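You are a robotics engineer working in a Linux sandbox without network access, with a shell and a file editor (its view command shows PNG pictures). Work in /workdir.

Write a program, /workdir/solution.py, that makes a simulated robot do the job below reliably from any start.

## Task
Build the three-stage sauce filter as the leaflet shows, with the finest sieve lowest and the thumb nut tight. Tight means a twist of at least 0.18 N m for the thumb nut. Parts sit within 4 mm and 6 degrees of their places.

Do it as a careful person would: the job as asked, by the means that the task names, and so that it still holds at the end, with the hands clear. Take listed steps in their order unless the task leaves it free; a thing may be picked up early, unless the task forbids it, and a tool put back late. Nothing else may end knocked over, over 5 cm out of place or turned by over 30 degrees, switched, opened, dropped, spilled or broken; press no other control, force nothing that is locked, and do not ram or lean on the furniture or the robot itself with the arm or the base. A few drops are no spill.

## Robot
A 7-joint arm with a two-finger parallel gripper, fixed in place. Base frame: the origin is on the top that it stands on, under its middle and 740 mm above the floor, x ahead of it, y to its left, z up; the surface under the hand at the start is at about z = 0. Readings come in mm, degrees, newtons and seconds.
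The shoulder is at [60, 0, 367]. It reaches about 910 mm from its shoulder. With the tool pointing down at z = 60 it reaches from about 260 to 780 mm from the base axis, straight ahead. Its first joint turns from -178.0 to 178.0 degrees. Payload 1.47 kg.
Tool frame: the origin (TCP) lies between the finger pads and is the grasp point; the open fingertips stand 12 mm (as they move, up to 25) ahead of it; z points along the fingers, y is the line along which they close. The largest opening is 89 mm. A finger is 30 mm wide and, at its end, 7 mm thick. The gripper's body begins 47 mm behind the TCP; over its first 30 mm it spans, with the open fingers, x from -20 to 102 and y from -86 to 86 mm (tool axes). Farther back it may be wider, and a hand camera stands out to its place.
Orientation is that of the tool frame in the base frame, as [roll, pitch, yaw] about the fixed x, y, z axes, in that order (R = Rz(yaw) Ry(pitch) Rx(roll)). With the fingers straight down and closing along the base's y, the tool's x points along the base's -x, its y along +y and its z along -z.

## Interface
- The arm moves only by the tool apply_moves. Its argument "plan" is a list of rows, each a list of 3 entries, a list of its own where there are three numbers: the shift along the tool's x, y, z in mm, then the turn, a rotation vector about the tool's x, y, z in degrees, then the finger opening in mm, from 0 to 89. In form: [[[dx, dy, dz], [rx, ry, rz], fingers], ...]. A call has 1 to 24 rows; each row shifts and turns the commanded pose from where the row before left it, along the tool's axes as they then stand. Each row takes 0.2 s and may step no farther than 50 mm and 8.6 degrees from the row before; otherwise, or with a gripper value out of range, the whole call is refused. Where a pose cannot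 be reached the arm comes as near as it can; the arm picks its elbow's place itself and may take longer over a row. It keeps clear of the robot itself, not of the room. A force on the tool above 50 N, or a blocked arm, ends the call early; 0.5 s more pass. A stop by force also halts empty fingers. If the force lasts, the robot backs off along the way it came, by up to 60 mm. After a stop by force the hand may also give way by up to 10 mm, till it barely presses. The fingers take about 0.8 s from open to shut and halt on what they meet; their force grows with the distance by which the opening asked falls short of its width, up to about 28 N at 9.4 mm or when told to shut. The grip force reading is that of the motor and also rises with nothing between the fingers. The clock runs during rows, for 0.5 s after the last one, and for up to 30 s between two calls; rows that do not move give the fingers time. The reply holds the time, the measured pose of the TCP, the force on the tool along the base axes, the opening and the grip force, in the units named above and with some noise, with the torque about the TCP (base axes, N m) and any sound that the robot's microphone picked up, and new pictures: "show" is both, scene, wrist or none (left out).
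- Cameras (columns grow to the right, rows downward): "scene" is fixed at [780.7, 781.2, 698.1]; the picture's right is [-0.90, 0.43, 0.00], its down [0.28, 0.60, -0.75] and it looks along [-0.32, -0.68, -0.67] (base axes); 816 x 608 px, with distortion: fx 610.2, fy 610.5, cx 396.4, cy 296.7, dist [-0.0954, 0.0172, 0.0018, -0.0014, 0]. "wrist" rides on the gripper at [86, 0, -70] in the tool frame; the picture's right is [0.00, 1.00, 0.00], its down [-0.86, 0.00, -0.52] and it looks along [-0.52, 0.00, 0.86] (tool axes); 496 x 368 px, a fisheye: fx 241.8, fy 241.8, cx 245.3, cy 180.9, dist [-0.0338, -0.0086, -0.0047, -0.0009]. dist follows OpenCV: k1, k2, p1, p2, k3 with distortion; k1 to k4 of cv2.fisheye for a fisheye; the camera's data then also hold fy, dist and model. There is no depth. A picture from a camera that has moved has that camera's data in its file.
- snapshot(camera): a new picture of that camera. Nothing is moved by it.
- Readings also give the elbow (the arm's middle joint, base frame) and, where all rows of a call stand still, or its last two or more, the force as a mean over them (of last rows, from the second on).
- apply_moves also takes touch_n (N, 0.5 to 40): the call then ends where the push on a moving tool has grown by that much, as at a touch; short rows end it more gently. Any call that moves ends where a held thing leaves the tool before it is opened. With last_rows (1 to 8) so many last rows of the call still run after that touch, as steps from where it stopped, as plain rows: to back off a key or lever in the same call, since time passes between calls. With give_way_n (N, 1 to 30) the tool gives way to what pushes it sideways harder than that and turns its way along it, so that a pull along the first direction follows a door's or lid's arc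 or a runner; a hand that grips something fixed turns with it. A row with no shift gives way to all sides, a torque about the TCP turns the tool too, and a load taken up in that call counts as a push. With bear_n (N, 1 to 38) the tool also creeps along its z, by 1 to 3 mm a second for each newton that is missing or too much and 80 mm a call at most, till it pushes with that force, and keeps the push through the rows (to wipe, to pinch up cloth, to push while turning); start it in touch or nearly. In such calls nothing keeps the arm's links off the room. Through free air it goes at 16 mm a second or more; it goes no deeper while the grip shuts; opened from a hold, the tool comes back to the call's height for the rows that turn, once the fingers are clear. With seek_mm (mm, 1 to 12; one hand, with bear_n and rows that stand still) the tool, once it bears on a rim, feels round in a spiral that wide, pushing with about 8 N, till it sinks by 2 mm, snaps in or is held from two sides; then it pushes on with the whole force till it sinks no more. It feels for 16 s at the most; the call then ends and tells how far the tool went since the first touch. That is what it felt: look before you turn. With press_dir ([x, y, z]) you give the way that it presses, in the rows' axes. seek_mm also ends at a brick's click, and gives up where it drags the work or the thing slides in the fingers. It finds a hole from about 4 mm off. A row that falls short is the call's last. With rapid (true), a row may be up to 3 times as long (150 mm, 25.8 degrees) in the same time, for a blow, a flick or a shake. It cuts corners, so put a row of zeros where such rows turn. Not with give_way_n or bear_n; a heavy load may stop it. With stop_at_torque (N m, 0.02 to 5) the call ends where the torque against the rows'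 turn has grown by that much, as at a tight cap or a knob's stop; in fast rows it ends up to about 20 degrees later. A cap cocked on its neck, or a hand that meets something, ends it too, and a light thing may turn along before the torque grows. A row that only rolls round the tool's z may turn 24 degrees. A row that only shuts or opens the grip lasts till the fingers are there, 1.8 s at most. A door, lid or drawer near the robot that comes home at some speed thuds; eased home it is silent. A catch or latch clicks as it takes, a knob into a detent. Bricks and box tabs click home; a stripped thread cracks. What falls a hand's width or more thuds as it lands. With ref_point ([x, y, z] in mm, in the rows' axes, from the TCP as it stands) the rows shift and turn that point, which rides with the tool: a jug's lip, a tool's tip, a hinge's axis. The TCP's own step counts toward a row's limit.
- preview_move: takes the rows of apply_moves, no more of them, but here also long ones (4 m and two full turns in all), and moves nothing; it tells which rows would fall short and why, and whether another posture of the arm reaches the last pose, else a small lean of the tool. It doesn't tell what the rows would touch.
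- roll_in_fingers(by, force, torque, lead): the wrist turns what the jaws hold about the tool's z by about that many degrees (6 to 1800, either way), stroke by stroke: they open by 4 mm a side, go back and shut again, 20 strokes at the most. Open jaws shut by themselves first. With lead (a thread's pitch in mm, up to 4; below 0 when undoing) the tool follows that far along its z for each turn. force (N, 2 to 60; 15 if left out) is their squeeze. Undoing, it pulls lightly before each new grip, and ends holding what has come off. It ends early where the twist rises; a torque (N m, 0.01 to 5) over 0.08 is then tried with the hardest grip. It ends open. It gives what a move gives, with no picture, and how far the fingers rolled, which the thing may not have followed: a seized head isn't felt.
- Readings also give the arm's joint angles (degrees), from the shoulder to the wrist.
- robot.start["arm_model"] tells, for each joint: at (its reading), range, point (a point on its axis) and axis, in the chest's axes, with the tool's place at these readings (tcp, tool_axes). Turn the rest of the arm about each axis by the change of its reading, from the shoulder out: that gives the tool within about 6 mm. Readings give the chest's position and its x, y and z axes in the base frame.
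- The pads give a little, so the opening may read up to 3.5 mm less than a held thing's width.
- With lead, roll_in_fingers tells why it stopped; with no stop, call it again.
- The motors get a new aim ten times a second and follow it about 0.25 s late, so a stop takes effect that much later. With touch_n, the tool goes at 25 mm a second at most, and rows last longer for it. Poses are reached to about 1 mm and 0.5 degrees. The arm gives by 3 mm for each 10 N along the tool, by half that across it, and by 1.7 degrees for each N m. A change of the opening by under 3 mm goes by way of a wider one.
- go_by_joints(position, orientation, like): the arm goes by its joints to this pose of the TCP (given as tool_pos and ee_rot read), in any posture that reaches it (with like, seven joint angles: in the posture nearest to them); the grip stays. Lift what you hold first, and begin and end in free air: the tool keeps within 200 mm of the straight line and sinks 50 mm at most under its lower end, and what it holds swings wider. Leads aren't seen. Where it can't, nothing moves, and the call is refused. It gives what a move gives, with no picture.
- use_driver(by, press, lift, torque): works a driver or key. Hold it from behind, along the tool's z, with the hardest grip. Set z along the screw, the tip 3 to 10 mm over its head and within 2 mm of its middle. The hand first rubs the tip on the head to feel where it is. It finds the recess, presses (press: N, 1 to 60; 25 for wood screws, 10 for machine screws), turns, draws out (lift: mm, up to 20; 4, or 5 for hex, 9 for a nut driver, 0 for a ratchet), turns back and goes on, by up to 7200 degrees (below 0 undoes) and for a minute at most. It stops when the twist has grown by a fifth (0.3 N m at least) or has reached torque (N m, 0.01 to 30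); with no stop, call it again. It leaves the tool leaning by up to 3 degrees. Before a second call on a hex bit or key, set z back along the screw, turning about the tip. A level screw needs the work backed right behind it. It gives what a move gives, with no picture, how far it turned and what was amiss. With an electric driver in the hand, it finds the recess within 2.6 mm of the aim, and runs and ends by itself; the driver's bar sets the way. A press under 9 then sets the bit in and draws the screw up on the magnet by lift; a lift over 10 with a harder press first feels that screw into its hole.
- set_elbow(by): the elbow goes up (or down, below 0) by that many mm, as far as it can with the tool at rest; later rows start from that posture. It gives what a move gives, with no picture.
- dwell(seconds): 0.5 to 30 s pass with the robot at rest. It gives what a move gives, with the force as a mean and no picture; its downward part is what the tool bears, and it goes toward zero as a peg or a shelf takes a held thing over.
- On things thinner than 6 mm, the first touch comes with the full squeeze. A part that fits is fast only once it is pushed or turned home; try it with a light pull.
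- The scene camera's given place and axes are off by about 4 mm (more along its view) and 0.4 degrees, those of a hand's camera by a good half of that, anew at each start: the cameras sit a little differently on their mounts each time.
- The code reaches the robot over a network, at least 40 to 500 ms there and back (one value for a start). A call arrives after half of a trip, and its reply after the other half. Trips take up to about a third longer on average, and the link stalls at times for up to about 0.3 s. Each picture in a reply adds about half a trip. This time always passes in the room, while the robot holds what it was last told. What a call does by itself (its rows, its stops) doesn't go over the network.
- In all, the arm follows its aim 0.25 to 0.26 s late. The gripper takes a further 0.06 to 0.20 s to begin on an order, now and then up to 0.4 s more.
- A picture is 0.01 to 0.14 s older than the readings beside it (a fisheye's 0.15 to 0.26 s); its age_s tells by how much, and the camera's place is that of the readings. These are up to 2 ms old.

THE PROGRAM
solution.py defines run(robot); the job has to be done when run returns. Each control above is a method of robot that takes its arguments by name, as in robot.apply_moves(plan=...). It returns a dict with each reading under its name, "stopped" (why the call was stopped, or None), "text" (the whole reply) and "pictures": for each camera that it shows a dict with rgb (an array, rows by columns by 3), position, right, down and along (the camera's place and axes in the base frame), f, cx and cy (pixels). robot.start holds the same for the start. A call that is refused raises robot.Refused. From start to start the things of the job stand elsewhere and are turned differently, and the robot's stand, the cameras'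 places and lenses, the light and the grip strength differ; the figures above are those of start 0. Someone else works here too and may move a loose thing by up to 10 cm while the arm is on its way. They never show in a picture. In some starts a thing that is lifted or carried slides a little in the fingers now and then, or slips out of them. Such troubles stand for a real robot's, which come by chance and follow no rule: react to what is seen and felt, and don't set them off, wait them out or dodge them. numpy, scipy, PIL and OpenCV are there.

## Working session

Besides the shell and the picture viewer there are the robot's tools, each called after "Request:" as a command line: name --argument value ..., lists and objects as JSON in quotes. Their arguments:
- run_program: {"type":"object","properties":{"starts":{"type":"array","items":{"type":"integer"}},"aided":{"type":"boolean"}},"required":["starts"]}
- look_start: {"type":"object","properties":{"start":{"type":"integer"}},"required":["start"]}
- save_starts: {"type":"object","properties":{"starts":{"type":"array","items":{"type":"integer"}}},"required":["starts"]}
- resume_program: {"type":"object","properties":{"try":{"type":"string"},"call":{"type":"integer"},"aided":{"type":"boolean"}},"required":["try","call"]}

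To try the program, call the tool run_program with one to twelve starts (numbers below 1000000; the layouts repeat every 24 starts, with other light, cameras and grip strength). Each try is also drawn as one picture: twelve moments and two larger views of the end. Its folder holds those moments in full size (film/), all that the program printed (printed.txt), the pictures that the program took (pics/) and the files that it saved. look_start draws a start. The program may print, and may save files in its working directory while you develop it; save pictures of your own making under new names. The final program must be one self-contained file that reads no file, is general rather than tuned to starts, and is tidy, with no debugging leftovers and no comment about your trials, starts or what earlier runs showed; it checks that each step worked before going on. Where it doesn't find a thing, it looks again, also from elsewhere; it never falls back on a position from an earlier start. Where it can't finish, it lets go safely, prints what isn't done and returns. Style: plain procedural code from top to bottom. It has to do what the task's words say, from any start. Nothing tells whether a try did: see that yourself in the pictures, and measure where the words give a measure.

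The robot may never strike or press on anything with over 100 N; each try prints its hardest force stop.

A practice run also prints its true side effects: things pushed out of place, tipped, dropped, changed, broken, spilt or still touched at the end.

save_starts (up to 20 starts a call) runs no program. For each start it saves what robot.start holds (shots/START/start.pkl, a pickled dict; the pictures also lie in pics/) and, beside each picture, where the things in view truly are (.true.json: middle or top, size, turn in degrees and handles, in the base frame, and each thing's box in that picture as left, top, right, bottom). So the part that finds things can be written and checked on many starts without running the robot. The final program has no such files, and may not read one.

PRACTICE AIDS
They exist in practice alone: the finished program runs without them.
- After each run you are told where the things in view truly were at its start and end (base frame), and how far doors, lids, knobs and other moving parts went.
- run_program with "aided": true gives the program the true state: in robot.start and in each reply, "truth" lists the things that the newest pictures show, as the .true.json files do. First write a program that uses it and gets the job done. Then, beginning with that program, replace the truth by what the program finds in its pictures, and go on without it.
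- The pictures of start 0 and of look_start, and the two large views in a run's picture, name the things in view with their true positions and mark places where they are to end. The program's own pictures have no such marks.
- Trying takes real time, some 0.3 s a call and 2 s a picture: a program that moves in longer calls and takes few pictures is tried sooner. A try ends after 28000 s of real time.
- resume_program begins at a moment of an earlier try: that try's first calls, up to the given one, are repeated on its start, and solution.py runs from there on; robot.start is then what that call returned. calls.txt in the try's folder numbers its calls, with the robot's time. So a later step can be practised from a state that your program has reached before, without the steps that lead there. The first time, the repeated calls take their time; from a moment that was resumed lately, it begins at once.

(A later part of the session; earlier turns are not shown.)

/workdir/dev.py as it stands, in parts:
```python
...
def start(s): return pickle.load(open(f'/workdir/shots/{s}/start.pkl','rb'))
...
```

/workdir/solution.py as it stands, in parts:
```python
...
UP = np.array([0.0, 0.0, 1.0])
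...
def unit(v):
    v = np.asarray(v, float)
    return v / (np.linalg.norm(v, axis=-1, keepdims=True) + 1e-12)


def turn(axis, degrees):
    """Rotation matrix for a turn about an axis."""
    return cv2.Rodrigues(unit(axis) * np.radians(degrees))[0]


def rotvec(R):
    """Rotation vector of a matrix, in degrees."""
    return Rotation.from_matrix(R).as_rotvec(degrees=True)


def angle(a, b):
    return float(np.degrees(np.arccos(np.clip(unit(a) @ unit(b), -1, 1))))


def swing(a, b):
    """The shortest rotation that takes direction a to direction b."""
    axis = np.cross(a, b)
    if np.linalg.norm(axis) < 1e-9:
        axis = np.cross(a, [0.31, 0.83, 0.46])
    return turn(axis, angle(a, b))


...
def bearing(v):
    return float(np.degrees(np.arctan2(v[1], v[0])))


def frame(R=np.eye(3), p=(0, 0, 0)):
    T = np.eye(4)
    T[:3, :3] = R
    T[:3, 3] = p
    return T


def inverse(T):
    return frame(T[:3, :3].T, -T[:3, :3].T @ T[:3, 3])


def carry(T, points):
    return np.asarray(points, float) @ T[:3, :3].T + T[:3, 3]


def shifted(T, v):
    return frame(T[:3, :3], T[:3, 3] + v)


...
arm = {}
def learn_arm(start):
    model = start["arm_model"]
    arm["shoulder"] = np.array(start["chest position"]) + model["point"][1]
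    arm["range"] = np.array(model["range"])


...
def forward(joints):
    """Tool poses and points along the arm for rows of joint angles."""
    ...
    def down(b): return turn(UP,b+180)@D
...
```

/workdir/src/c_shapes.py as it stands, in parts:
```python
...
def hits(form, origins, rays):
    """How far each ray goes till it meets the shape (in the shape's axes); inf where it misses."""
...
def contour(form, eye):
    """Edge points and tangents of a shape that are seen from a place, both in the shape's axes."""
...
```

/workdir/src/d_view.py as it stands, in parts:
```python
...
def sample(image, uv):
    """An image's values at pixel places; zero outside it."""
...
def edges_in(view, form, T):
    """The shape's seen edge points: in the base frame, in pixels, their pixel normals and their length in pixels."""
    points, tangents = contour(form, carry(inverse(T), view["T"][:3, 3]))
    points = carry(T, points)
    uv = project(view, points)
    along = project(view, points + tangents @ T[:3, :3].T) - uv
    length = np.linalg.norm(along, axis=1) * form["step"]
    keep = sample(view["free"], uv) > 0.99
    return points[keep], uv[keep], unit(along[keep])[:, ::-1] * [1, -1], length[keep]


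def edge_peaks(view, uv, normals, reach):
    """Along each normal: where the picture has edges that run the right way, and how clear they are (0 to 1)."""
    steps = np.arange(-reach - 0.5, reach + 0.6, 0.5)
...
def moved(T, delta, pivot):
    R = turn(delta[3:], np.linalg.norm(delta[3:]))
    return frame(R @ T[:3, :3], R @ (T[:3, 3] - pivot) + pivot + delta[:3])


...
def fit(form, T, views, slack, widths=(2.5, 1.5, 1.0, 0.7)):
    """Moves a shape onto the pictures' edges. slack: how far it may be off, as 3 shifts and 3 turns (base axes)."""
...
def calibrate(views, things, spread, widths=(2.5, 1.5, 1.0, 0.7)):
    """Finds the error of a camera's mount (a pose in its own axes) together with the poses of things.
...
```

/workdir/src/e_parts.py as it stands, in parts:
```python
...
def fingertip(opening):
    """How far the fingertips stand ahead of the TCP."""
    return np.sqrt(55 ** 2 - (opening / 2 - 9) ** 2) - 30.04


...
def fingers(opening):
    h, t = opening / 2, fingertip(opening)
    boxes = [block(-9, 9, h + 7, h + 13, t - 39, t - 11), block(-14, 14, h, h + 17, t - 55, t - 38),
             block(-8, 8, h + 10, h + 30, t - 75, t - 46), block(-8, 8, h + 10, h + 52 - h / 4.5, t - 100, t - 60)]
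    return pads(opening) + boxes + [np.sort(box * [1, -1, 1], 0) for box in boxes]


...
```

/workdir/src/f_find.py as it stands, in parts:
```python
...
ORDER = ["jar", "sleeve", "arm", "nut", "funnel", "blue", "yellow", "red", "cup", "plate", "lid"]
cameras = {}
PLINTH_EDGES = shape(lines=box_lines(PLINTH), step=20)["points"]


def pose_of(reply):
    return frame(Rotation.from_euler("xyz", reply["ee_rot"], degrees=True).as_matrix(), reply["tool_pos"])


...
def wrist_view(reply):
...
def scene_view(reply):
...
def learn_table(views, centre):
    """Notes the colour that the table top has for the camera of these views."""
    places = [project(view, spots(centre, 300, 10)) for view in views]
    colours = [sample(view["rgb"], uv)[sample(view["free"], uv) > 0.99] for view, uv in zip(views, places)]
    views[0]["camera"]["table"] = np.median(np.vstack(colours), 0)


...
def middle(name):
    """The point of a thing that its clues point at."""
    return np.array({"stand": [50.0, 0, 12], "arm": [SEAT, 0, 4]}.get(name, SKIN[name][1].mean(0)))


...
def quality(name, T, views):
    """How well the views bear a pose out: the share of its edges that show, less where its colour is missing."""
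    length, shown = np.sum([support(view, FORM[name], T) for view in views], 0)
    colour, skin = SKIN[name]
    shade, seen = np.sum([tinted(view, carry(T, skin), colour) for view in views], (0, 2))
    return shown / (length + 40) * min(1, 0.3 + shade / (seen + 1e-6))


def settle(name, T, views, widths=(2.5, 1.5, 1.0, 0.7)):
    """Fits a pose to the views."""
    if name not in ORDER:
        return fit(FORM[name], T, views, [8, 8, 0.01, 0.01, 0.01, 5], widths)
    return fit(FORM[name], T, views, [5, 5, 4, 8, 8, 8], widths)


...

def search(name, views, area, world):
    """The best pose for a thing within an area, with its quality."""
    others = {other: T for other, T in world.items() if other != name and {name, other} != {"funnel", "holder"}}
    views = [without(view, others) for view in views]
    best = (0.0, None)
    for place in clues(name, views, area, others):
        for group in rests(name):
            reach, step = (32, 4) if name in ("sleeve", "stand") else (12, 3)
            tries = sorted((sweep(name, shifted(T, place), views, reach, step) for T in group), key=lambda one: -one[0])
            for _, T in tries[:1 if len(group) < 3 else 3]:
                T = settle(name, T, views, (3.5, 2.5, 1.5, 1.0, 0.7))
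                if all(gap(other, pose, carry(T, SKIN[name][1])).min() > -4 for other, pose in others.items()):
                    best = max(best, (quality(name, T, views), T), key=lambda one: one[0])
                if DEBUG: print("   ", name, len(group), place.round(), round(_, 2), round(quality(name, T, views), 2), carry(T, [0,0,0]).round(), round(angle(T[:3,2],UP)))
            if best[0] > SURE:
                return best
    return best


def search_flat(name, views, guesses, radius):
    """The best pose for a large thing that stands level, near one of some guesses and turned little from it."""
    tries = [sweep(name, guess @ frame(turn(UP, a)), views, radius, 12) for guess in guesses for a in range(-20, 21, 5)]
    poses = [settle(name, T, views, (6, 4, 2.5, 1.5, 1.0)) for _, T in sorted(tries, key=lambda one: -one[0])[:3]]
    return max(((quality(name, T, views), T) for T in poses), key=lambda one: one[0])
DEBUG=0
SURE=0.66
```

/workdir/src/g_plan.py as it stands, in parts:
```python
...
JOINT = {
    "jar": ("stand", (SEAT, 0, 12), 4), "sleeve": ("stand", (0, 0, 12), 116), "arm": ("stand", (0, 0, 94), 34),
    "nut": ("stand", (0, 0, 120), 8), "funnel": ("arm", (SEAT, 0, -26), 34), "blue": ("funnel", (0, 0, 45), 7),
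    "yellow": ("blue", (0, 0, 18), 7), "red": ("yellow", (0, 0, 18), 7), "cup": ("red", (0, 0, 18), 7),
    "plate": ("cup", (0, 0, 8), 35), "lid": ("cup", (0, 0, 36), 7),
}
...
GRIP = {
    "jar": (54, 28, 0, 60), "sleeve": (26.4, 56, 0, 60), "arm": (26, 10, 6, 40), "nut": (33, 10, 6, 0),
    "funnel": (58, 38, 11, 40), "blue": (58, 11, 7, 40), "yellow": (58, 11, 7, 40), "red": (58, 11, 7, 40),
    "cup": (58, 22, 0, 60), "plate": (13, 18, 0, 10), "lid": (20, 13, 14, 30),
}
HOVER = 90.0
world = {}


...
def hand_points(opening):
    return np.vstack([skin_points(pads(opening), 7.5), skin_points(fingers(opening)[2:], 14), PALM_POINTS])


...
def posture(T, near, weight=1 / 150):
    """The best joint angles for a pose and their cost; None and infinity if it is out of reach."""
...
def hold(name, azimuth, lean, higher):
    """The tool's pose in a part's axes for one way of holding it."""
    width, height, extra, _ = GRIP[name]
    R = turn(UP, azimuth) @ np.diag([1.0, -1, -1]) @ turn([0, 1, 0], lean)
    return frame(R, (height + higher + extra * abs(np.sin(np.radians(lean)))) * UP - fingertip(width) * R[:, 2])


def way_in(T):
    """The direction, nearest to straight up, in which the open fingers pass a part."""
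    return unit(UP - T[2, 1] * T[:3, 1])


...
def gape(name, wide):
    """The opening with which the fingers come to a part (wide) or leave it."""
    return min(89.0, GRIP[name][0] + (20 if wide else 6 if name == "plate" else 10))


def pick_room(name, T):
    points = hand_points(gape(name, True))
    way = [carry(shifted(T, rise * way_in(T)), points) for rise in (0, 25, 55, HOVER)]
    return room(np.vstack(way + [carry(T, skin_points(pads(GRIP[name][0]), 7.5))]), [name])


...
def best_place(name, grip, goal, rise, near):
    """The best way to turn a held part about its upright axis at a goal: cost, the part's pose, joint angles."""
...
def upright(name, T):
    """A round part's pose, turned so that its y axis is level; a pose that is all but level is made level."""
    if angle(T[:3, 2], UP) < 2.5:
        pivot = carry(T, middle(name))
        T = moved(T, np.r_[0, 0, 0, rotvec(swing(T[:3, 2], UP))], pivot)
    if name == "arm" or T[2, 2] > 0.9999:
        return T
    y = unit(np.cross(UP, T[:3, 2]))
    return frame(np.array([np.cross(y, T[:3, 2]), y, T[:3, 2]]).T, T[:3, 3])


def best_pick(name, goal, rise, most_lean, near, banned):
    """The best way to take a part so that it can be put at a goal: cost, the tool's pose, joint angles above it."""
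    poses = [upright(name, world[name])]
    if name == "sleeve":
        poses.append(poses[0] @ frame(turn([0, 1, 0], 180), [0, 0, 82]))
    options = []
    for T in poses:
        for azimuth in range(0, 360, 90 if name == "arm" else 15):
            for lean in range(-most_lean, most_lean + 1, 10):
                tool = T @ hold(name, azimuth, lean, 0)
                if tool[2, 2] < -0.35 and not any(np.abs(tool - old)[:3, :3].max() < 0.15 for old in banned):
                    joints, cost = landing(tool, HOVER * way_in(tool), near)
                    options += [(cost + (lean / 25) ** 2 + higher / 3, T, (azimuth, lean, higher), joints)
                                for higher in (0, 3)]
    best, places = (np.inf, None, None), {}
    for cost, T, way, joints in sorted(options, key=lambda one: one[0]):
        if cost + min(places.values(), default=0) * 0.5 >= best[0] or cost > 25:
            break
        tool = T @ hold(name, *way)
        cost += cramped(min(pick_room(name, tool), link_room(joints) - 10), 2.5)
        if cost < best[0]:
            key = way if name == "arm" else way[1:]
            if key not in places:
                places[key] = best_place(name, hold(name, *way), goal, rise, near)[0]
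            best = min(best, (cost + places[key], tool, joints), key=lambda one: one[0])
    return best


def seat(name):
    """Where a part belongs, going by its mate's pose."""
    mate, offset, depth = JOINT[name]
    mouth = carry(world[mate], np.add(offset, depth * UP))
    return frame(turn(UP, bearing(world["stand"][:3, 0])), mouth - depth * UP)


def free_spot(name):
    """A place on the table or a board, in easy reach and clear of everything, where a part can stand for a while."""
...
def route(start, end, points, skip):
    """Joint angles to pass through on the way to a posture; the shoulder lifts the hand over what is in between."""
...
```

View /workdir/start0/pics/000_scene.png

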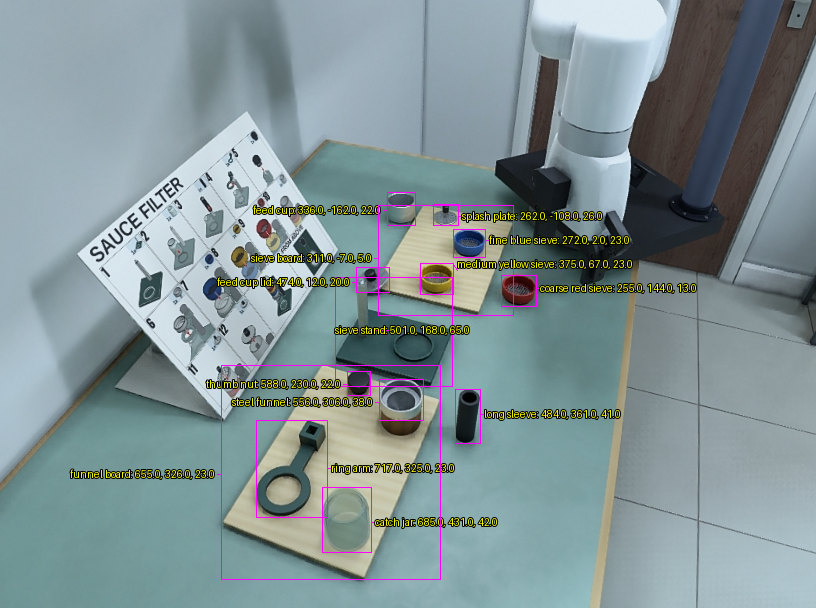

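```bash
cd /workdir; python - <<'E'
import re
p='src/d_view.py'; s=open(p).read()
s=s.replace('''    keep = sample(view["free"], uv) > 0.99
    return points[keep]''','''    keep = sample(view["free"], uv) > 0.99
    for screen, place in view.get("screens", ()):
        local, eye = carry(inverse(place), points), carry(inverse(place), view["T"][:3, 3])
        rays = unit(eye - local)
        keep &= np.isinf(hits(screen, local + 0.5 * rays, rays))
    return points[keep]''')
open(p,'w').write(s)
p='src/f_find.py'; s=open(p).read()
s=s.replace('''                if DEBUG: print("   ", name, len(group), place.round(), round(_, 2), round(quality(name, T, views), 2), carry(T, [0,0,0]).round(), round(angle(T[:3,2],UP)))\n''','')
s=s.replace('DEBUG=0\nSURE=0.66\n','').replace('best[0] > SURE','best[0] > 0.66')
s=s.replace('cameras = {}\n','cameras = {}\nworld = {}\n')
s=s.replace('def search(name, views, area, world):','def search(name, views, area):')
s+='''

def screened(name, T, views):
    """The views, told which things may stand between their camera and a thing."""
    centre, told = carry(T, middle(name)), []
    for view in views:
        sight = np.linspace(centre, view["T"][:3, 3], 60)
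        told.append(dict(view, screens=[(FORM[other], pose) for other, pose in world.items()
                                        if other not in (name, "jar", "leaflet") and "board" not in other
                                        and gap(other, pose, sight).min() < (40 if name in ORDER[3:] else 120)]))
    return told


def levelled(name, T):
    """A pose that is all but level, made level."""
    if angle(T[:3, 2], UP) > 3:
        return T
    return moved(T, np.r_[0, 0, 0, rotvec(swing(T[:3, 2], UP))], carry(T, middle(name)))


def refit(name, T, views):
    """Fits a loose thing's pose closely; one that stands flat is put at the height of what it stands on."""
    views = screened(name, T, views)
    T = levelled(name, settle(name, T, views, (4, 2.5, 1.5, 1.0)))
    floors = np.array([0.0, 10.0]) + (2 if name == "funnel" else 0)
    error = floors[abs(floors - T[2, 3]).argmin()] - T[2, 3]
    if name in ORDER and T[2, 2] > 0.9999 and abs(error) < 4:
        sight = carry(T, middle(name)) - views[0]["T"][:3, 3]
        T = fit(FORM[name], shifted(T, sight * error / sight[2]), views, [3, 3, 0.3, 0.1, 0.1, 5], (1.5, 1.0, 0.7))
    return quality(name, T, views), levelled(name, T)


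def shown(name, T, views):
    """The greatest share of a thing's outline that lies in one of the views."""
    whole = [len(contour(FORM[name], carry(inverse(T), view["T"][:3, 3]))[0]) for view in views]
    return max(len(edges_in(view, FORM[name], T)[0]) / n for view, n in zip(screened(name, T, views), whole))
'''
open(p,'w').write(s)
p='src/g_plan.py'; s=open(p).read()
s=s.replace('HOVER = 90.0\nworld = {}\n','HOVER = 90.0\n')
s=s.replace('''    """A round part's pose, turned so that its y axis is level; a pose that is all but level is made level."""
    if angle(T[:3, 2], UP) < 2.5:
        pivot = carry(T, middle(name))
        T = moved(T, np.r_[0, 0, 0, rotvec(swing(T[:3, 2], UP))], pivot)
''','''    """A round part's pose, turned so that its y axis is level."""
    T = levelled(name, T)
''')
s=s.replace('''    """The best way to take a part so that it can be put at a goal: cost, the tool's pose, joint angles above it."""''','''    """The best way to take a part so that it can be put at a goal.
    Gives the cost, the part's pose, the tool's pose in the part's axes and the joint angles above it."""''')
s=s.replace("best, places = (np.inf, None, None), {}","best, places = (np.inf, None, None, None), {}")
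s=s.replace("best = min(best, (cost + places[key], tool, joints), key=lambda one: one[0])","best = min(best, (cost + places[key], T, hold(name, *way), joints), key=lambda one: one[0])")
open(p,'w').write(s)
E
cat > src/h_move.py <<'E'


# ---------------------------------------------------------------- moving

hand = {"opening": 89.0, "part": None}


def take_note(reply, aim):
    """Keeps the newest readings and the commanded pose; tells whether a move got to its end."""
    arrived = not reply["stopped"] and not any("out of reach" in key for key in reply)
    hand["reply"], hand["aim"] = reply, aim if arrived else pose_of(reply)
    if hand["part"]:
        world[hand["part"]] = pose_of(reply) @ inverse(hand["grip"])
    return arrived


def tool():
    return pose_of(hand["reply"])


def joints_now():
    return np.array(hand["reply"]["joint angles"], float)


def follow(robot, poses, **options):
    """Sends the tool through a row of poses."""
    for k in range(0, len(poses), 24):
        way = [hand["aim"]] + poses[k:k + 24]
        steps = [inverse(a) @ b for a, b in zip(way, way[1:])]
        rows = [[step[:3, 3].round(3).tolist(), rotvec(step[:3, :3]).round(3).tolist(), hand["opening"]] for step in steps]
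        if not take_note(robot.apply_moves(plan=rows, **options), way[-1]):
            return False
    return True


def line(start, goal, step):
    """Poses along the straight way from one pose to another."""
    shift, spin = goal[:3, 3] - start[:3, 3], rotvec(start[:3, :3].T @ goal[:3, :3])
    n = int(np.ceil(max(np.linalg.norm(shift) / step, np.linalg.norm(spin) / 6, 1)))
    return [frame(start[:3, :3] @ turn(spin, np.linalg.norm(spin) * k / n), start[:3, 3] + shift * k / n)
            for k in range(1, n + 1)]


def slide(robot, goal, step=30, **options):
    return follow(robot, line(hand["aim"], goal, step), **options)


def set_fingers(robot, opening):
    hand["opening"] = float(opening)
    follow(robot, [hand["aim"]])


def look(robot, goal=None, show="wrist"):
    """Goes straight to a pose if one is given, comes to rest and gives the cameras' views."""
    poses = [hand["aim"]] if goal is None else line(hand["aim"], goal, 30) + [goal]
    if not follow(robot, poses, show=show):
        follow(robot, [hand["aim"]], show=show)
    return [wrist_view(hand["reply"])] + ([scene_view(hand["reply"])] if show == "both" else [])


def travel(robot, joints):
    """Takes the arm to a posture, over whatever is in between."""
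    points, name = hand_points(hand["reply"]["opening"]), hand["part"]
    if name:
        points = np.vstack([points, carry(inverse(hand["grip"]), FORM[name]["points"][::4])])
    for q in route(joints_now(), joints, points, [name]):
        T = forward(q)[0][0]
        angles = Rotation.from_matrix(T[:3, :3]).as_euler("xyz", degrees=True)
        try:
            arrived = take_note(robot.go_by_joints(position=T[:3, 3].tolist(), orientation=angles.tolist(),
                                                   like=q.tolist()), T)
        except robot.Refused:
            way = forward(np.linspace(joints_now(), q, int(np.abs(q - joints_now()).max() / 3) + 2))[0]
            arrived = follow(robot, [pose for a, b in zip([hand["aim"], *way[1:]], way[1:]) for pose in line(a, b, 40)])
        if not arrived:
            return False
    return True


def rise_to(robot, height):
    """Lifts the tool straight up to a height."""
    return hand["aim"][2, 3] >= height or slide(robot, shifted(hand["aim"], (height - hand["aim"][2, 3]) * UP))
E
cat > src/i_survey.py <<'E'


# ---------------------------------------------------------------- looking over the table

SEEN = 0.3
fitted = []


class Stuck(Exception):
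    """The job can't go on."""


def view_from_above(robot, place, away, height, show="wrist"):
    """Looks down on a place from a height, with the camera on the side that a direction points to."""
    out = (place - arm["shoulder"]) * [1, 1, 0]
    position = arm["shoulder"] * [1, 1, 0] + unit(out) * np.clip(np.linalg.norm(out), 300, 600) + height * UP
    joints, _ = posture(frame(turn(UP, bearing(away)) @ np.diag([1.0, -1, -1]), position), joints_now())
    if joints is not None:
        travel(robot, joints)
    return look(robot, show=show)


def strip():
    """The part of the table that the things lie on."""
    return world["stand"] @ frame(p=[50, 0, 0]), (300, 500)


def far_side():
    """The direction across the strip that points away from the robot."""
    across = world["stand"][:3, 0]
    return across * np.sign(across @ (strip()[0][:3, 3] - arm["shoulder"]))


def remount(views, mount):
    views[0]["camera"]["mount"] = mount
    for view in views:
        view["T"] = view["told"] @ mount


def find(name, views, area, least=SEEN):
    """Looks for a thing and notes where it is; tells whether it was found."""
    if name == "leaflet":
        sides = [strip()[0] @ frame(turn(UP, a)) @ frame(p=[190, 0, 0]) for a in (0, 180)]
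        q, T = search_flat(name, views, sides, 170)
    elif "board" in name:
        q, T = search_flat(name, views, [strip()[0] @ frame(p=[0, 240 if "left" in name else -240, 0])], 70)
    else:
        q, T = search(name, views, area)
    say("find", name, q, T)
    if q > least:
        world[name] = T
    return q > least


def tune_cameras(views, scene):
    """Corrects both cameras' mounts by the things found so far."""
    names = [name for name in world if name in ORDER + ["stand"]]
    things = [[FORM[name], world[name], [5, 5, 2, 3, 3, 3] if name in ORDER else [5, 5, 0.3, 0.01, 0.01, 2]]
              for name in names]
    remount(views, calibrate(views, things + [[FINGER_EDGES, None, [1e-3] * 6]], [3, 3, 3, 0.2, 0.2, 0.2], (1.5, 1, 0.7)))
    world.update({name: thing[1] for name, thing in zip(names, things)})
    things = [[FORM[name], world[name], [0.01] * 6] for name in names]
    remount([scene], calibrate([scene], things, [4, 4, 6, 0.4, 0.4, 0.4], (6, 4, 2.5, 1.5, 1, 0.7)))


def survey(robot):
    """Finds the stand, the leaflet, the boards and the parts."""
    first = wrist_view(robot.start)
    eye = scene_view(robot.start)["T"]
    centre = eye[:3, 3] - eye[:3, 2] * eye[2, 3] / eye[2, 2]
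    rise_to(robot, 340)
    views = []
    for offset in (0, 40, -40):
        out = turn(UP, offset) @ ((centre - arm["shoulder"]) * [1, 1, 0])
        views += view_from_above(robot, arm["shoulder"] + out, out, 340)
        remount(views + [first], calibrate(views + [first], [[FINGER_EDGES, None, [1e-3] * 6]], [3, 3, 3, 0.2, 0.2, 0.2],
                                           (6, 4, 2.5, 1.5, 1, 0.7)))
        learn_table(views + [first], centre)
        if find("stand", views, (frame(p=centre), (300, 300)), 0.35):
            break
    else:
        raise Stuck("the stand was not found")
    views, scenes = [], []
    along = np.cross(UP, far_side())
    for offset in np.array([1, 0, -1]) * np.copysign(270, along @ (tool()[:3, 3] - strip()[0][:3, 3])):
        wrist, scene = view_from_above(robot, strip()[0][:3, 3] + offset * along, far_side(), 310, "both")
        views.append(wrist)
        scenes.append(scene)
    scene = max(scenes, key=lambda view: view["free"].mean())
    learn_table(views, strip()[0][:3, 3])
    learn_table([scene], strip()[0][:3, 3])
    find("stand", views, (world["stand"], (200, 200)))
    for name in ("blue", "yellow", "red", "sleeve", "arm", "lid", "plate", "nut"):
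        find(name, views, strip())
    tune_cameras(views, scene)
    find("holder", views, strip(), 0.4)
    for name in ("funnel", "cup", "jar"):
        find(name, views + [scene], strip())
    for name in ("leaflet", "left board", "right board"):
        find(name, views + [scene], None, 0.15)
    if "funnel" in world and "holder" not in world:
        world["holder"] = frame(p=world["funnel"][:3, 3] - 2 * UP)


def hunt(robot, name):
    """Looks for a part from several sides till it is found."""
    world.pop(name, None)
    hand["opening"] = 89.0
    rise_to(robot, 300)
    along, views = np.cross(UP, far_side()), []
    for height, back, swivel in ((310, 0, 0), (280, 90, 35), (330, 160, -35)):
        for offset in np.array([1, 0, -1]) * np.copysign(250, along @ (tool()[:3, 3] - strip()[0][:3, 3])):
            place = strip()[0][:3, 3] + offset * along - back * far_side()
            wrist, scene = view_from_above(robot, place, turn(UP, swivel) @ far_side(), height, "both")
            views.append(wrist)
        if find(name, views[-3:] + [scene], strip(), SEEN - 0.04):
            return
    raise Stuck(f"the {name} was not found")


def track(name, views):
    """Brings a thing's pose up to date; where it is gone from its place, looks round about. Tells whether it shows."""
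    if name == "leaflet":
        T = settle(name, world[name], views)
        q = quality(name, T, views)
    else:
        q, T = refit(name, world[name], views)
    say("track", name, q, T)
    if q < SEEN + 0.1:
        if name == "leaflet":
            other_q, other = search_flat(name, views, [world[name]], 130)
        else:
            other_q, other = search(name, views, (frame(p=carry(world[name], middle(name)) * [1, 1, 0]), (130, 130)))
        say("   search", name, other_q, other)
        if other_q > q + 0.08:
            q, T = other_q, other
    if q > SEEN - 0.04:
        world[name] = T
    return q > SEEN - 0.04


def watch(views, target):
    """Checks that the other things in view are still where they were."""
    for name, T in list(world.items()):
        if name != target and name not in fitted and "board" not in name and shown(name, T, views) > 0.6:
            if max(quality(name, settle(name, T, [view]), [view]) for view in screened(name, T, views)) < 0.22:
                track(name, views)
E
cat > src/j_work.py <<'E'


# ---------------------------------------------------------------- taking and placing

def distance(name, a, b):
    """How far apart two poses of a part are: at its grip (mm) and in its axis (degrees)."""
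    point, k = GRIP[name][1] * UP, 0 if name == "arm" else 2
    return np.linalg.norm(carry(a, point) - carry(b, point)), angle(a[:3, k], b[:3, k])


def holding():
    return abs(hand["reply"]["opening"] - GRIP[hand["part"]][0] + 1) < 4


def let_go(robot, rise):
    """Opens the fingers and draws the hand back."""
    name, hand["part"] = hand["part"], None
    set_fingers(robot, gape(name, False))
    slide(robot, shifted(hand["aim"], rise * way_in(hand["aim"])))


def pick(robot, name, plan, banned):
    """Takes a part as planned, if it is where the plan has it, and lifts it."""
    _, planned, grip, joints = plan
    world[name] = planned
    travel(robot, joints)
    hand["opening"] = gape(name, True)
    views = look(robot, show="both")
    if not track(name, views[:1]) and not track(name, views):
        hunt(robot, name)
        return False
    watch(views, name)
    apart, turned = distance(name, planned, world[name])
    say("hover", name, apart, world[name])
    T = world[name] @ grip
    if apart > 25 or turned > 12 or pick_room(name, T) < 1:
        return False
    views = look(robot, shifted(T, 40 * way_in(T))) + views[:1]
    q, pose = refit(name, world[name], views)
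    say("close", name, q, pose)
    if q < SEEN - 0.04:
        slide(robot, shifted(T, HOVER * way_in(T)))
        return False
    world[name] = pose
    T = pose @ grip
    back = shifted(T, HOVER * way_in(T))
    if not (slide(robot, shifted(T, 36 * way_in(T))) and slide(robot, T, 4, touch_n=4)):
        say("blocked", name, 0, tool())
        banned.append(T)
        slide(robot, back)
        return False
    set_fingers(robot, 0)
    held = inverse(tool()) @ pose
    held[1, 3] -= carry(held, GRIP[name][1] * UP)[1]
    hand["part"], hand["grip"] = name, inverse(held)
    if not holding():
        banned.append(T)
        let_go(robot, HOVER)
        return False
    return follow(robot, line(hand["aim"], shifted(T, 10 * UP), 5) + line(shifted(T, 10 * UP), shifted(T, HOVER * UP), 20))


def measure_grip(view):
    """Finds how the part sits in the fingers."""
    name, held = hand["part"], inverse(hand["grip"])
    views = [dict(view, T=inverse(view["tool"]) @ view["T"])]
    T = fit(FORM[name], held, views, [2, 0.5, 0.5, 0.3, 1.5, 0.3], (4, 2.5, 1.5, 1.0, 0.7))
    q = quality(name, T, views)
    for x, z, tilt in ((x, z, tilt) for x in (-4, 0, 4) for z in (0, 4, 8) for tilt in (-10, 0, 10)):
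        if q > 0.55:
            break
        guess = moved(held, np.array([x, 0, z, 0, tilt, 0.0]), fingertip(GRIP[name][0]) * UP)
        other = fit(FORM[name], guess, views, [4, 0.5, 4, 0.5, 8, 0.5], (4, 2.5, 1.5, 1.0, 0.7))
        other_q = quality(name, other, views)
        if other_q > q + 0.05:
            q, T = other_q, other
    say("grip", name, q, inverse(held) @ T)
    hand["grip"] = inverse(T)
    world[name] = view["tool"] @ T


def measure_mate(name, view):
    """Finds the part's mate anew; what is fitted to the stand goes with it."""
    mate = JOINT[name][0]
    before = world[mate]
    views = screened(mate, before, [view])
    T = fit(FORM[mate], before, views, [3, 3, 0.2, 0.1, 0.1, 2], (4, 2.5, 1.5, 1.0, 0.7))
    q = quality(mate, T, views)
    say("mate", mate, q, T)
    if q > 0.2:
        world[mate] = T
    return q > 0.2


def over(name, goal, turned, height):
    """The tool's pose that has the held part at a height over its goal."""
    return shifted(frame(turned, goal[:3, 3]) @ hand["grip"], height * UP)


def push_home(robot, name, turned):
    """Lowers the held part into its mate; tells whether it got all the way."""
    depth = JOINT[name][2]
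    for attempt in range(4):
        view, = look(robot, over(name, seat(name), turned, depth + 5))
        if not holding():
            return False
        measure_grip(view)
        measure_mate(name, view)
        if name == "arm":
            turned = seat(name)[:3, :3]
        error = over(name, seat(name), turned, depth + 5) @ inverse(tool())
        top = shifted(error @ hand["aim"], -3 * UP)
        low = shifted(top, -(depth + 3.5) * UP)
        follow(robot, line(hand["aim"], top, 2) + line(top, low, 1.5 if depth < 10 else 3), touch_n=3)
        left = world[name][2, 3] - seat(name)[2, 3]
        say("pushed", name, left, inverse(seat(name)) @ world[name])
        if left < 2:
            return True
        if attempt >= 1:
            follow(robot, [hand["aim"]] * 2, bear_n=8, seek_mm=4)
            hand["aim"] = tool()
            say("sought", name, left, inverse(seat(name)) @ world[name])
            slide(robot, shifted(tool(), (seat(name)[2, 3] - world[name][2, 3] - 1.5) * UP), 3, touch_n=3)
            if world[name][2, 3] - seat(name)[2, 3] < 2:
                return True
    return False


def tighten(robot):
    """Screws the nut down."""
    hand["part"] = None
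    for _ in range(3):
        reply = robot.roll_in_fingers(by=1800, force=15, torque=0.26, lead=1.0)
        take_note(reply, pose_of(reply))
        print(reply["text"])
        if "twist" in reply["text"]:
            break
    hand["part"] = "nut"
    hand["grip"] = inverse(seat("nut")) @ tool()


def fit_part(robot, name):
    """Takes the held part to its place and fits it."""
    rise = JOINT[name][2] + 25
    _, T, joints = best_place(name, hand["grip"], seat(name), rise, joints_now())
    if joints is None or not travel(robot, joints):
        return False
    view, = look(robot)
    measure_grip(view)
    measure_mate(name, view)
    if not push_home(robot, name, T[:3, :3]) and name != "nut":
        return False
    if name == "nut":
        tighten(robot)
    let_go(robot, 70)
    hand["opening"] = 89.0
    views = screened(name, seat(name), look(robot))
    T = fit(FORM[name], seat(name), views, [3, 3, 2, 3, 3, 3], (4, 2.5, 1.5, 1.0, 0.7))
    say("check", name, quality(name, T, views), inverse(seat(name)) @ T)
    world[name] = fit(FORM[name], seat(name), views, [3, 3, 0.2, 0.1, 0.1, 3], (4, 2.5, 1.5, 1.0, 0.7))
    return True


def put_aside(robot, name):
    """Stands the held part upright on a free spot."""
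    goal = free_spot(name)
    _, T, joints = best_place(name, hand["grip"], goal, 40, joints_now())
    if joints is None or not travel(robot, joints):
        return False
    measure_grip(look(robot)[0])
    slide(robot, over(name, goal, T[:3, :3], 14))
    slide(robot, over(name, goal, T[:3, :3], -14), 1.5, touch_n=2)
    let_go(robot, 70)
    return True


def build(robot, name):
    """Gets one part into its place."""
    banned = []
    for _ in range(8):
        if name not in world:
            hunt(robot, name)
        plan = best_pick(name, seat(name), JOINT[name][2] + 25, GRIP[name][3], joints_now(), banned)
        aside = best_pick(name, free_spot(name), 40, 60, joints_now(), banned) if plan[0] > 12 else plan
        direct = plan[0] <= aside[0] + 6
        say("plan", name, plan[0], aside[1])
        if not np.isfinite(aside[0] if not direct else plan[0]):
            raise Stuck(f"there is no way to take the {name}")
        if not pick(robot, name, plan if direct else aside, banned):
            continue
        if not direct:
            put_aside(robot, name)
        elif fit_part(robot, name):
            fitted.append(name)
            return
        if hand["part"]:
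            raise Stuck(f"the {name} could not be fitted")
    raise Stuck(f"the {name} could not be fitted")


def run(robot):
    learn_arm(robot.start)
    take_note(robot.start, pose_of(robot.start))
    try:
        survey(robot)
        for name in ORDER:
            build(robot, name)
    except Stuck as trouble:
        print(f"Not done: {trouble}; still to fit: {', '.join(name for name in ORDER if name not in fitted)}.")
    rise_to(robot, 340)
E
cat > src/z_log.py <<'E'


# ---- development only: record every call
import pickle as _pickle, time as _time, traceback as _tb, copy as _copy
_run = run
_L = []
def say(tag, name, q, T):
    s = "" if T is None else f"{np.round(T[:3, 3], 1).tolist()} tilt {angle(T[:3, 2], UP):.1f}@{bearing(T[:3, 2]):.0f} yaw {bearing(T[:3, 0]):.1f}"
    print(f"#{len(_L[0].log) - 1} t{hand['reply']['time_s']:.0f} {tag} {name} {q:.2f} {s}")
class _Logged:
    def __init__(self, robot):
        self._r = robot; self.start = robot.start; self.Refused = robot.Refused; self.log = [("start", {}, robot.start, None)]
    def __getattr__(self, name):
        f = getattr(self._r, name)
        def call(**kw):
            st = _copy.deepcopy({"world": world, "cameras": cameras, "fitted": fitted, "hand": {k: v for k, v in hand.items() if k != "reply"}})
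            try: r = f(**kw)
            except self.Refused as e:
                self.log.append((name, kw, {"refused": str(e)}, st)); print("REFUSED", name, e); raise
            self.log.append((name, kw, r, st))
            if r.get("stopped") or "sound" in r["text"] or "out of reach" in r["text"]:
                print(f"#{len(self.log) - 1}  !", r.get("stopped"), [(k, v) for k, v in r.items() if "sound" in k or "reach" in k], r.get("contact_force"))
            return r
        return call
def run(robot):
    _L.append(_Logged(robot))
    try: _run(_L[0])
    except Exception: _tb.print_exc(); print(_tb.format_exc()[-900:])
    finally:
        _pickle.dump(_L[0].log, open("log.pkl", "wb")); print("cpu", round(_time.process_time(), 1), "time", hand["reply"]["time_s"], "fitted", len(fitted))
E
cat > mk.sh <<'E'
#!/bin/bash
cd /workdir; cat src/[a-j]_*.py src/z_log.py > solution.py; python -c "import solution"
E
chmod +x mk.sh; ./mk.sh
```

```text
(no output)
```

Request:
run_program --starts '[0,3]' --aided true

```text
start 0: the program ran to its end; ended at 392 s after 190 calls; force stops 0; side effects: none; picture: runs/010_start0/film.png
truly, at the start (base frame, mm): sieve stand middle [501.0, 168.0, 65.0], turned -134.0 degrees; catch jar middle [685.0, 431.0, 42.0], turned -136.0 degrees; long sleeve middle [484.0, 361.0, 41.0], turned -40.0 degrees; ring arm middle [717.0, 325.0, 23.0], turned 134.0 degrees; steel funnel middle [556.0, 306.0, 38.0], turned -136.0 degrees; fine blue sieve middle [272.0, 2.0, 23.0], turned -44.0 degrees; medium yellow sieve middle [375.0, 67.0, 23.0], turned 87.0 degrees; coarse red sieve middle [255.0, 144.0, 13.0], turned -54.0 degrees; feed cup middle [336.0, -162.0, 22.0], turned -62.0 degrees; splash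 plate middle [262.0, -108.0, 26.0], turned -107.0 degrees; feed cup lid middle [474.0, 12.0, 20.0], turned 65.0 degrees; thumb nut middle [588.0, 230.0, 22.0], turned -20.0 degrees; funnel board middle [655.0, 326.0, 23.0], turned -136.0 degrees; sieve board middle [311.0, -7.0, 5.0], turned -135.0 degrees
truly, at the end (base frame, mm): sieve stand middle [501.0, 166.0, 65.0], turned -136.0 degrees; catch jar middle [480.0, 188.0, 45.0], turned -118.0 degrees; long sleeve middle [539.0, 129.0, 54.0], turned -70.0 degrees; ring arm middle [502.0, 166.0, 107.0], turned -136.0 degrees; steel funnel middle [481.0, 188.0, 93.0], turned -152.0 degrees; fine blue sieve middle [482.0, 188.0, 125.0], turned -32.0 degrees; medium yellow sieve middle [482.0, 189.0, 143.0], turned 113.0 degrees; coarse red sieve middle [482.0, 190.0, 161.0], turned -73.0 degrees; feed cup middle [348.0, -161.0, 22.0], turned -53.0 degrees; splash plate middle [262.0, -108.0, 26.0], turned -107.0 degrees; feed cup lid middle [474.0, 12.0, 20.0], turned 64.0 degrees; thumb nut middle [353.0, 246.0, 17.0], turned -51.0 degrees; sieve board middle [311.0, -7.0, 5.0], turned -135.0 degrees
108 yaw 0.3
#164 t350 hover cup 0.79 [336.4, -161.2, 0.1] tilt 0.0@108 yaw 0.3
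#165 t352 close cup 0.63 [336.2, -161.3, 0.2] tilt 0.0@109 yaw 0.5
#169  ! stopped in row 6: the held thing left the tool; the commanded pose is now the measured one [] [0.1, -0.2, -0.4]
#169 t360 plan cup 0.43 [335.4, -162.9, 89.7] tilt 0.0@-71 yaw 0.5
#171 t363 track cup 0.06 [337.4, -165.9, 179.3] tilt 0.0@70 yaw -29.5
#171 t363    search cup 0.65 [348.6, -160.7, 0.2] tilt 0.7@-109 yaw 0.2
#171 t363 hover cup 90.44 [348.6, -160.7, 0.2] tilt 0.7@-109 yaw 0.2
#171 t363 plan cup 0.59 [348.4, -161.2, 0.2] tilt 0.0@71 yaw 0.2
#173 t367 track cup 0.10 [342.1, -157.1, 90.2] tilt 8.3@-7 yaw 0.2
#173 t367    search cup 0.68 [347.7, -160.3, 0.1] tilt 1.2@-87 yaw -0.2
#173 t367 hover cup 0.86 [347.7, -160.3, 0.1] tilt 1.2@-87 yaw -0.2
#174 t369 close cup 0.16 [344.8, -159.0, 38.3] tilt 6.5@-73 yaw -0.3
#175 t370 plan cup 0.37 [345.9, -161.6, 89.6] tilt 0.0@90 yaw -0.4
#177 t372 track cup 0.02 [349.0, -157.4, 180.9] tilt 0.0@70 yaw -0.4
#177 t372    search cup 0.66 [348.3, -160.3, 0.4] tilt 0.8@-95 yaw 0.1
#177 t372 hover cup 89.27 [348.3, -160.3, 0.4] tilt 0.8@-95 yaw 0.1
#177 t372 plan cup 0.56 [348.2, -160.8, 0.4] tilt 0.0@85 yaw 0.1
#179 t376 track cup 0.10 [345.2, -152.3, 88.3] tilt 4.4@-88 yaw 0.6
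#179 t376    search cup 0.67 [348.1, -160.1, 0.2] tilt 1.2@-86 yaw -0.2
#179 t376 hover cup 0.32 [348.1, -160.1, 0.2] tilt 1.2@-86 yaw -0.2
#180 t378 close cup 0.16 [346.9, -159.6, 37.7] tilt 0.0@70 yaw -0.1
#181 t379 plan cup 0.38 [346.1, -162.7, 90.9] tilt 0.0@97 yaw -0.3
#183 t381 track cup 0.07 [344.3, -159.2, 185.7] tilt 12.1@5 yaw -0.5
#183 t381    search cup 0.63 [348.0, -159.4, -0.0] tilt 1.4@-78 yaw 0.0
#183 t381 hover cup 90.99 [348.0, -159.4, -0.0] tilt 1.4@-78 yaw 0.0
#183 t381 plan cup 0.56 [348.2, -160.3, -0.0] tilt 0.0@102 yaw 0.0
#185 t385 track cup 0.09 [344.5, -153.7, 89.0] tilt 6.3@-66 yaw 0.1
#185 t385    search cup 0.67 [347.6, -160.4, -0.0] tilt 1.0@-86 yaw -0.1
#185 t385 hover cup 0.70 [347.6, -160.4, -0.0] tilt 1.0@-86 yaw -0.1
#186 t387 close cup 0.17 [344.4, -158.2, 36.4] tilt 5.2@-26 yaw 0.0
#187 t388 plan cup 0.37 [346.5, -162.4, 89.1] tilt 0.0@83 yaw -0.4
#189 t390 track cup 0.03 [345.2, -156.6, 179.3] tilt 6.7@-50 yaw -0.4
#189 t390    search cup 0.67 [348.1, -160.1, -0.3] tilt 0.8@-94 yaw 0.0
#189 t390 hover cup 89.45 [348.1, -160.1, -0.3] tilt 0.8@-94 yaw 0.0
Not done: the cup could not be fitted; still to fit: cup, plate, lid.
cpu 68.6 time 392.3 fitted 8

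start 3: the program ran to its end; ended at 507 s after 199 calls; force stops 0; side effects: none; picture: runs/010_start3/film.png
truly, at the start (base frame, mm): sieve stand middle [450.0, 133.0, 65.0], turned -132.0 degrees; catch jar middle [637.0, 400.0, 42.0], turned -137.0 degrees; long sleeve middle [624.0, 208.0, 51.0], turned 153.0 degrees; ring arm middle [719.0, 242.0, 21.0], turned 37.0 degrees; steel funnel middle [506.0, 278.0, 38.0], turned -137.0 degrees; fine blue sieve middle [219.0, -18.0, 23.0], turned 60.0 degrees; medium yellow sieve middle [327.0, 37.0, 23.0], turned -45.0 degrees; coarse red sieve middle [211.0, 108.0, 13.0], turned 105.0 degrees; feed cup middle [306.0, -201.0, 22.0], turned 52.0 degrees; splash plate middle [304.0, -71.0, 26.0], turned -135.0 degrees; feed cup lid middle [411.0, -33.0, 24.0], turned 29.0 degrees; thumb nut middle [536.0, 192.0, 22.0], turned -19.0 degrees; sieve board middle [276.0, -42.0, 5.0], turned -135.0 degrees; filter leaflet middle [629.0, -78.0, 133.0], turned -127.0 degrees; funnel board middle [605.0, 295.0, 23.0], turned -137.0 degrees
truly, at the end (base frame, mm): sieve stand middle [450.0, 132.0, 65.0], turned -132.0 degrees; catch jar middle [428.0, 154.0, 45.0], turned 179.0 degrees; long sleeve middle [489.0, 98.0, 54.0], turned -159.0 degrees; ring arm middle [451.0, 132.0, 107.0], turned -132.0 degrees; steel funnel middle [426.0, 152.0, 93.0], turned 150.0 degrees; fine blue sieve middle [426.0, 152.0, 124.0], turned 75.0 degrees; medium yellow sieve middle [426.0, 152.0, 142.0], turned -27.0 degrees; coarse red sieve middle [426.0, 153.0, 160.0], turned 93.0 degrees; feed cup middle [426.0, 153.0, 187.0], turned 120.0 degrees; feed cup lid middle [426.0, 154.0, 215.0], turned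 48.0 degrees; thumb nut middle [489.0, 97.0, 139.0], turned -63.0 degrees; filter leaflet middle [629.0, -78.0, 133.0], turned -127.0 degrees; funnel board middle [605.0, 295.0, 23.0], turned -137.0 degrees; sieve board middle [276.0, -42.0, 5.0], turned -135.0 degrees
d -0.61 [0.2, -0.2, -0.6] tilt 0.1@154 yaw -150.1
#151 t407 check red 0.56 [-0.5, -0.7, -2.1] tilt 2.0@11 yaw 0.0
#151 t407 plan cup 0.80 [308.9, -198.8, -1.2] tilt 3.7@-125 yaw -124.9
#153 t412 track cup 0.61 [306.6, -201.3, -0.1] tilt 0.0@76 yaw -125.1
#153 t412 hover cup 2.30 [306.6, -201.3, -0.1] tilt 0.0@76 yaw -125.1
#154 t415 close cup 0.57 [306.5, -201.1, -0.4] tilt 0.0@86 yaw -125.9
#161 t429 grip cup 0.57 [-0.5, -0.6, -6.4] tilt 0.3@12 yaw 0.0
#161 t429 mate red 0.38 [425.0, 152.6, 147.7] tilt 0.0@134 yaw 138.7
#162 t431 grip cup 0.71 [-0.0, 0.1, 0.2] tilt 0.1@-5 yaw 0.0
#162 t431 mate red 0.45 [424.6, 153.2, 147.7] tilt 0.0@107 yaw 138.7
#163  ! stopped in row 9: the force on the tool changed by as much as was asked; the commanded pose now lies on the row's line, as far along as the tool got [] [-0.3, -0.5, 1.1]
#163 t434 pushed cup 0.26 [-1.0, -0.6, 0.3] tilt 0.2@100 yaw 165.1
#166 t439 check cup 0.70 [-1.5, -1.1, -0.3] tilt 1.0@-1 yaw 0.0
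#166 t439 plan plate 1.32 [305.9, -70.4, 9.5] tilt 0.0@113 yaw -0.3
#169 t444 track plate 0.53 [303.0, -69.8, 9.8] tilt 0.0@-7 yaw -0.3
#169 t444 hover plate 2.94 [303.0, -69.8, 9.8] tilt 0.0@-7 yaw -0.3
#170 t446 close plate 0.54 [302.8, -69.8, 9.6] tilt 0.0@6 yaw -0.1
#177 t460 grip plate 0.44 [0.1, -0.0, -6.6] tilt 1.9@-14 yaw 0.0
#177 t460 mate cup 0.44 [426.1, 152.9, 165.5] tilt 0.2@124 yaw 138.7
#178 t462 grip plate 0.47 [0.1, -0.0, -0.1] tilt 0.1@3 yaw 0.0
#178 t462 mate cup 0.41 [426.3, 152.4, 165.4] tilt 0.2@115 yaw 138.6
#179  ! stopped in row 15: the force on the tool changed by as much as was asked; the commanded pose now lies on the row's line, as far along as the tool got [] [0.0, 1.0, 1.0]
#179 t467 pushed plate -0.50 [0.5, -0.2, -0.5] tilt 0.1@37 yaw -15.0
#182 t472 check plate 0.20 [0.3, 1.4, -0.6] tilt 1.5@-33 yaw 0.1
#182 t472 plan lid 1.51 [412.1, -32.8, 9.7] tilt 0.0@60 yaw 0.1
#185 t479 track lid 0.65 [410.4, -33.1, 9.7] tilt 0.0@89 yaw -0.0
#185 t479 hover lid 1.71 [410.4, -33.1, 9.7] tilt 0.0@89 yaw -0.0
#186 t481 close lid 0.65 [410.2, -33.1, 9.3] tilt 0.0@83 yaw -0.3
#193 t495 grip lid 0.54 [0.2, -0.3, 0.0] tilt 1.3@-100 yaw -0.0
#193 t495 mate cup 0.56 [426.0, 153.9, 165.3] tilt 0.3@115 yaw 138.6
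#194 t497 grip lid 0.56 [0.1, 0.5, -0.1] tilt 1.3@-101 yaw 0.0
#194 t497 mate cup 0.55 [426.3, 152.0, 165.4] tilt 0.2@123 yaw 138.7
#195 t500 pushed lid 0.19 [0.7, -0.6, 0.2] tilt 0.3@-68 yaw -120.2
#198 t505 check lid 0.61 [1.1, -0.4, -1.4] tilt 0.9@9 yaw 0.0
cpu 57.6 time 506.5 fitted 11
```

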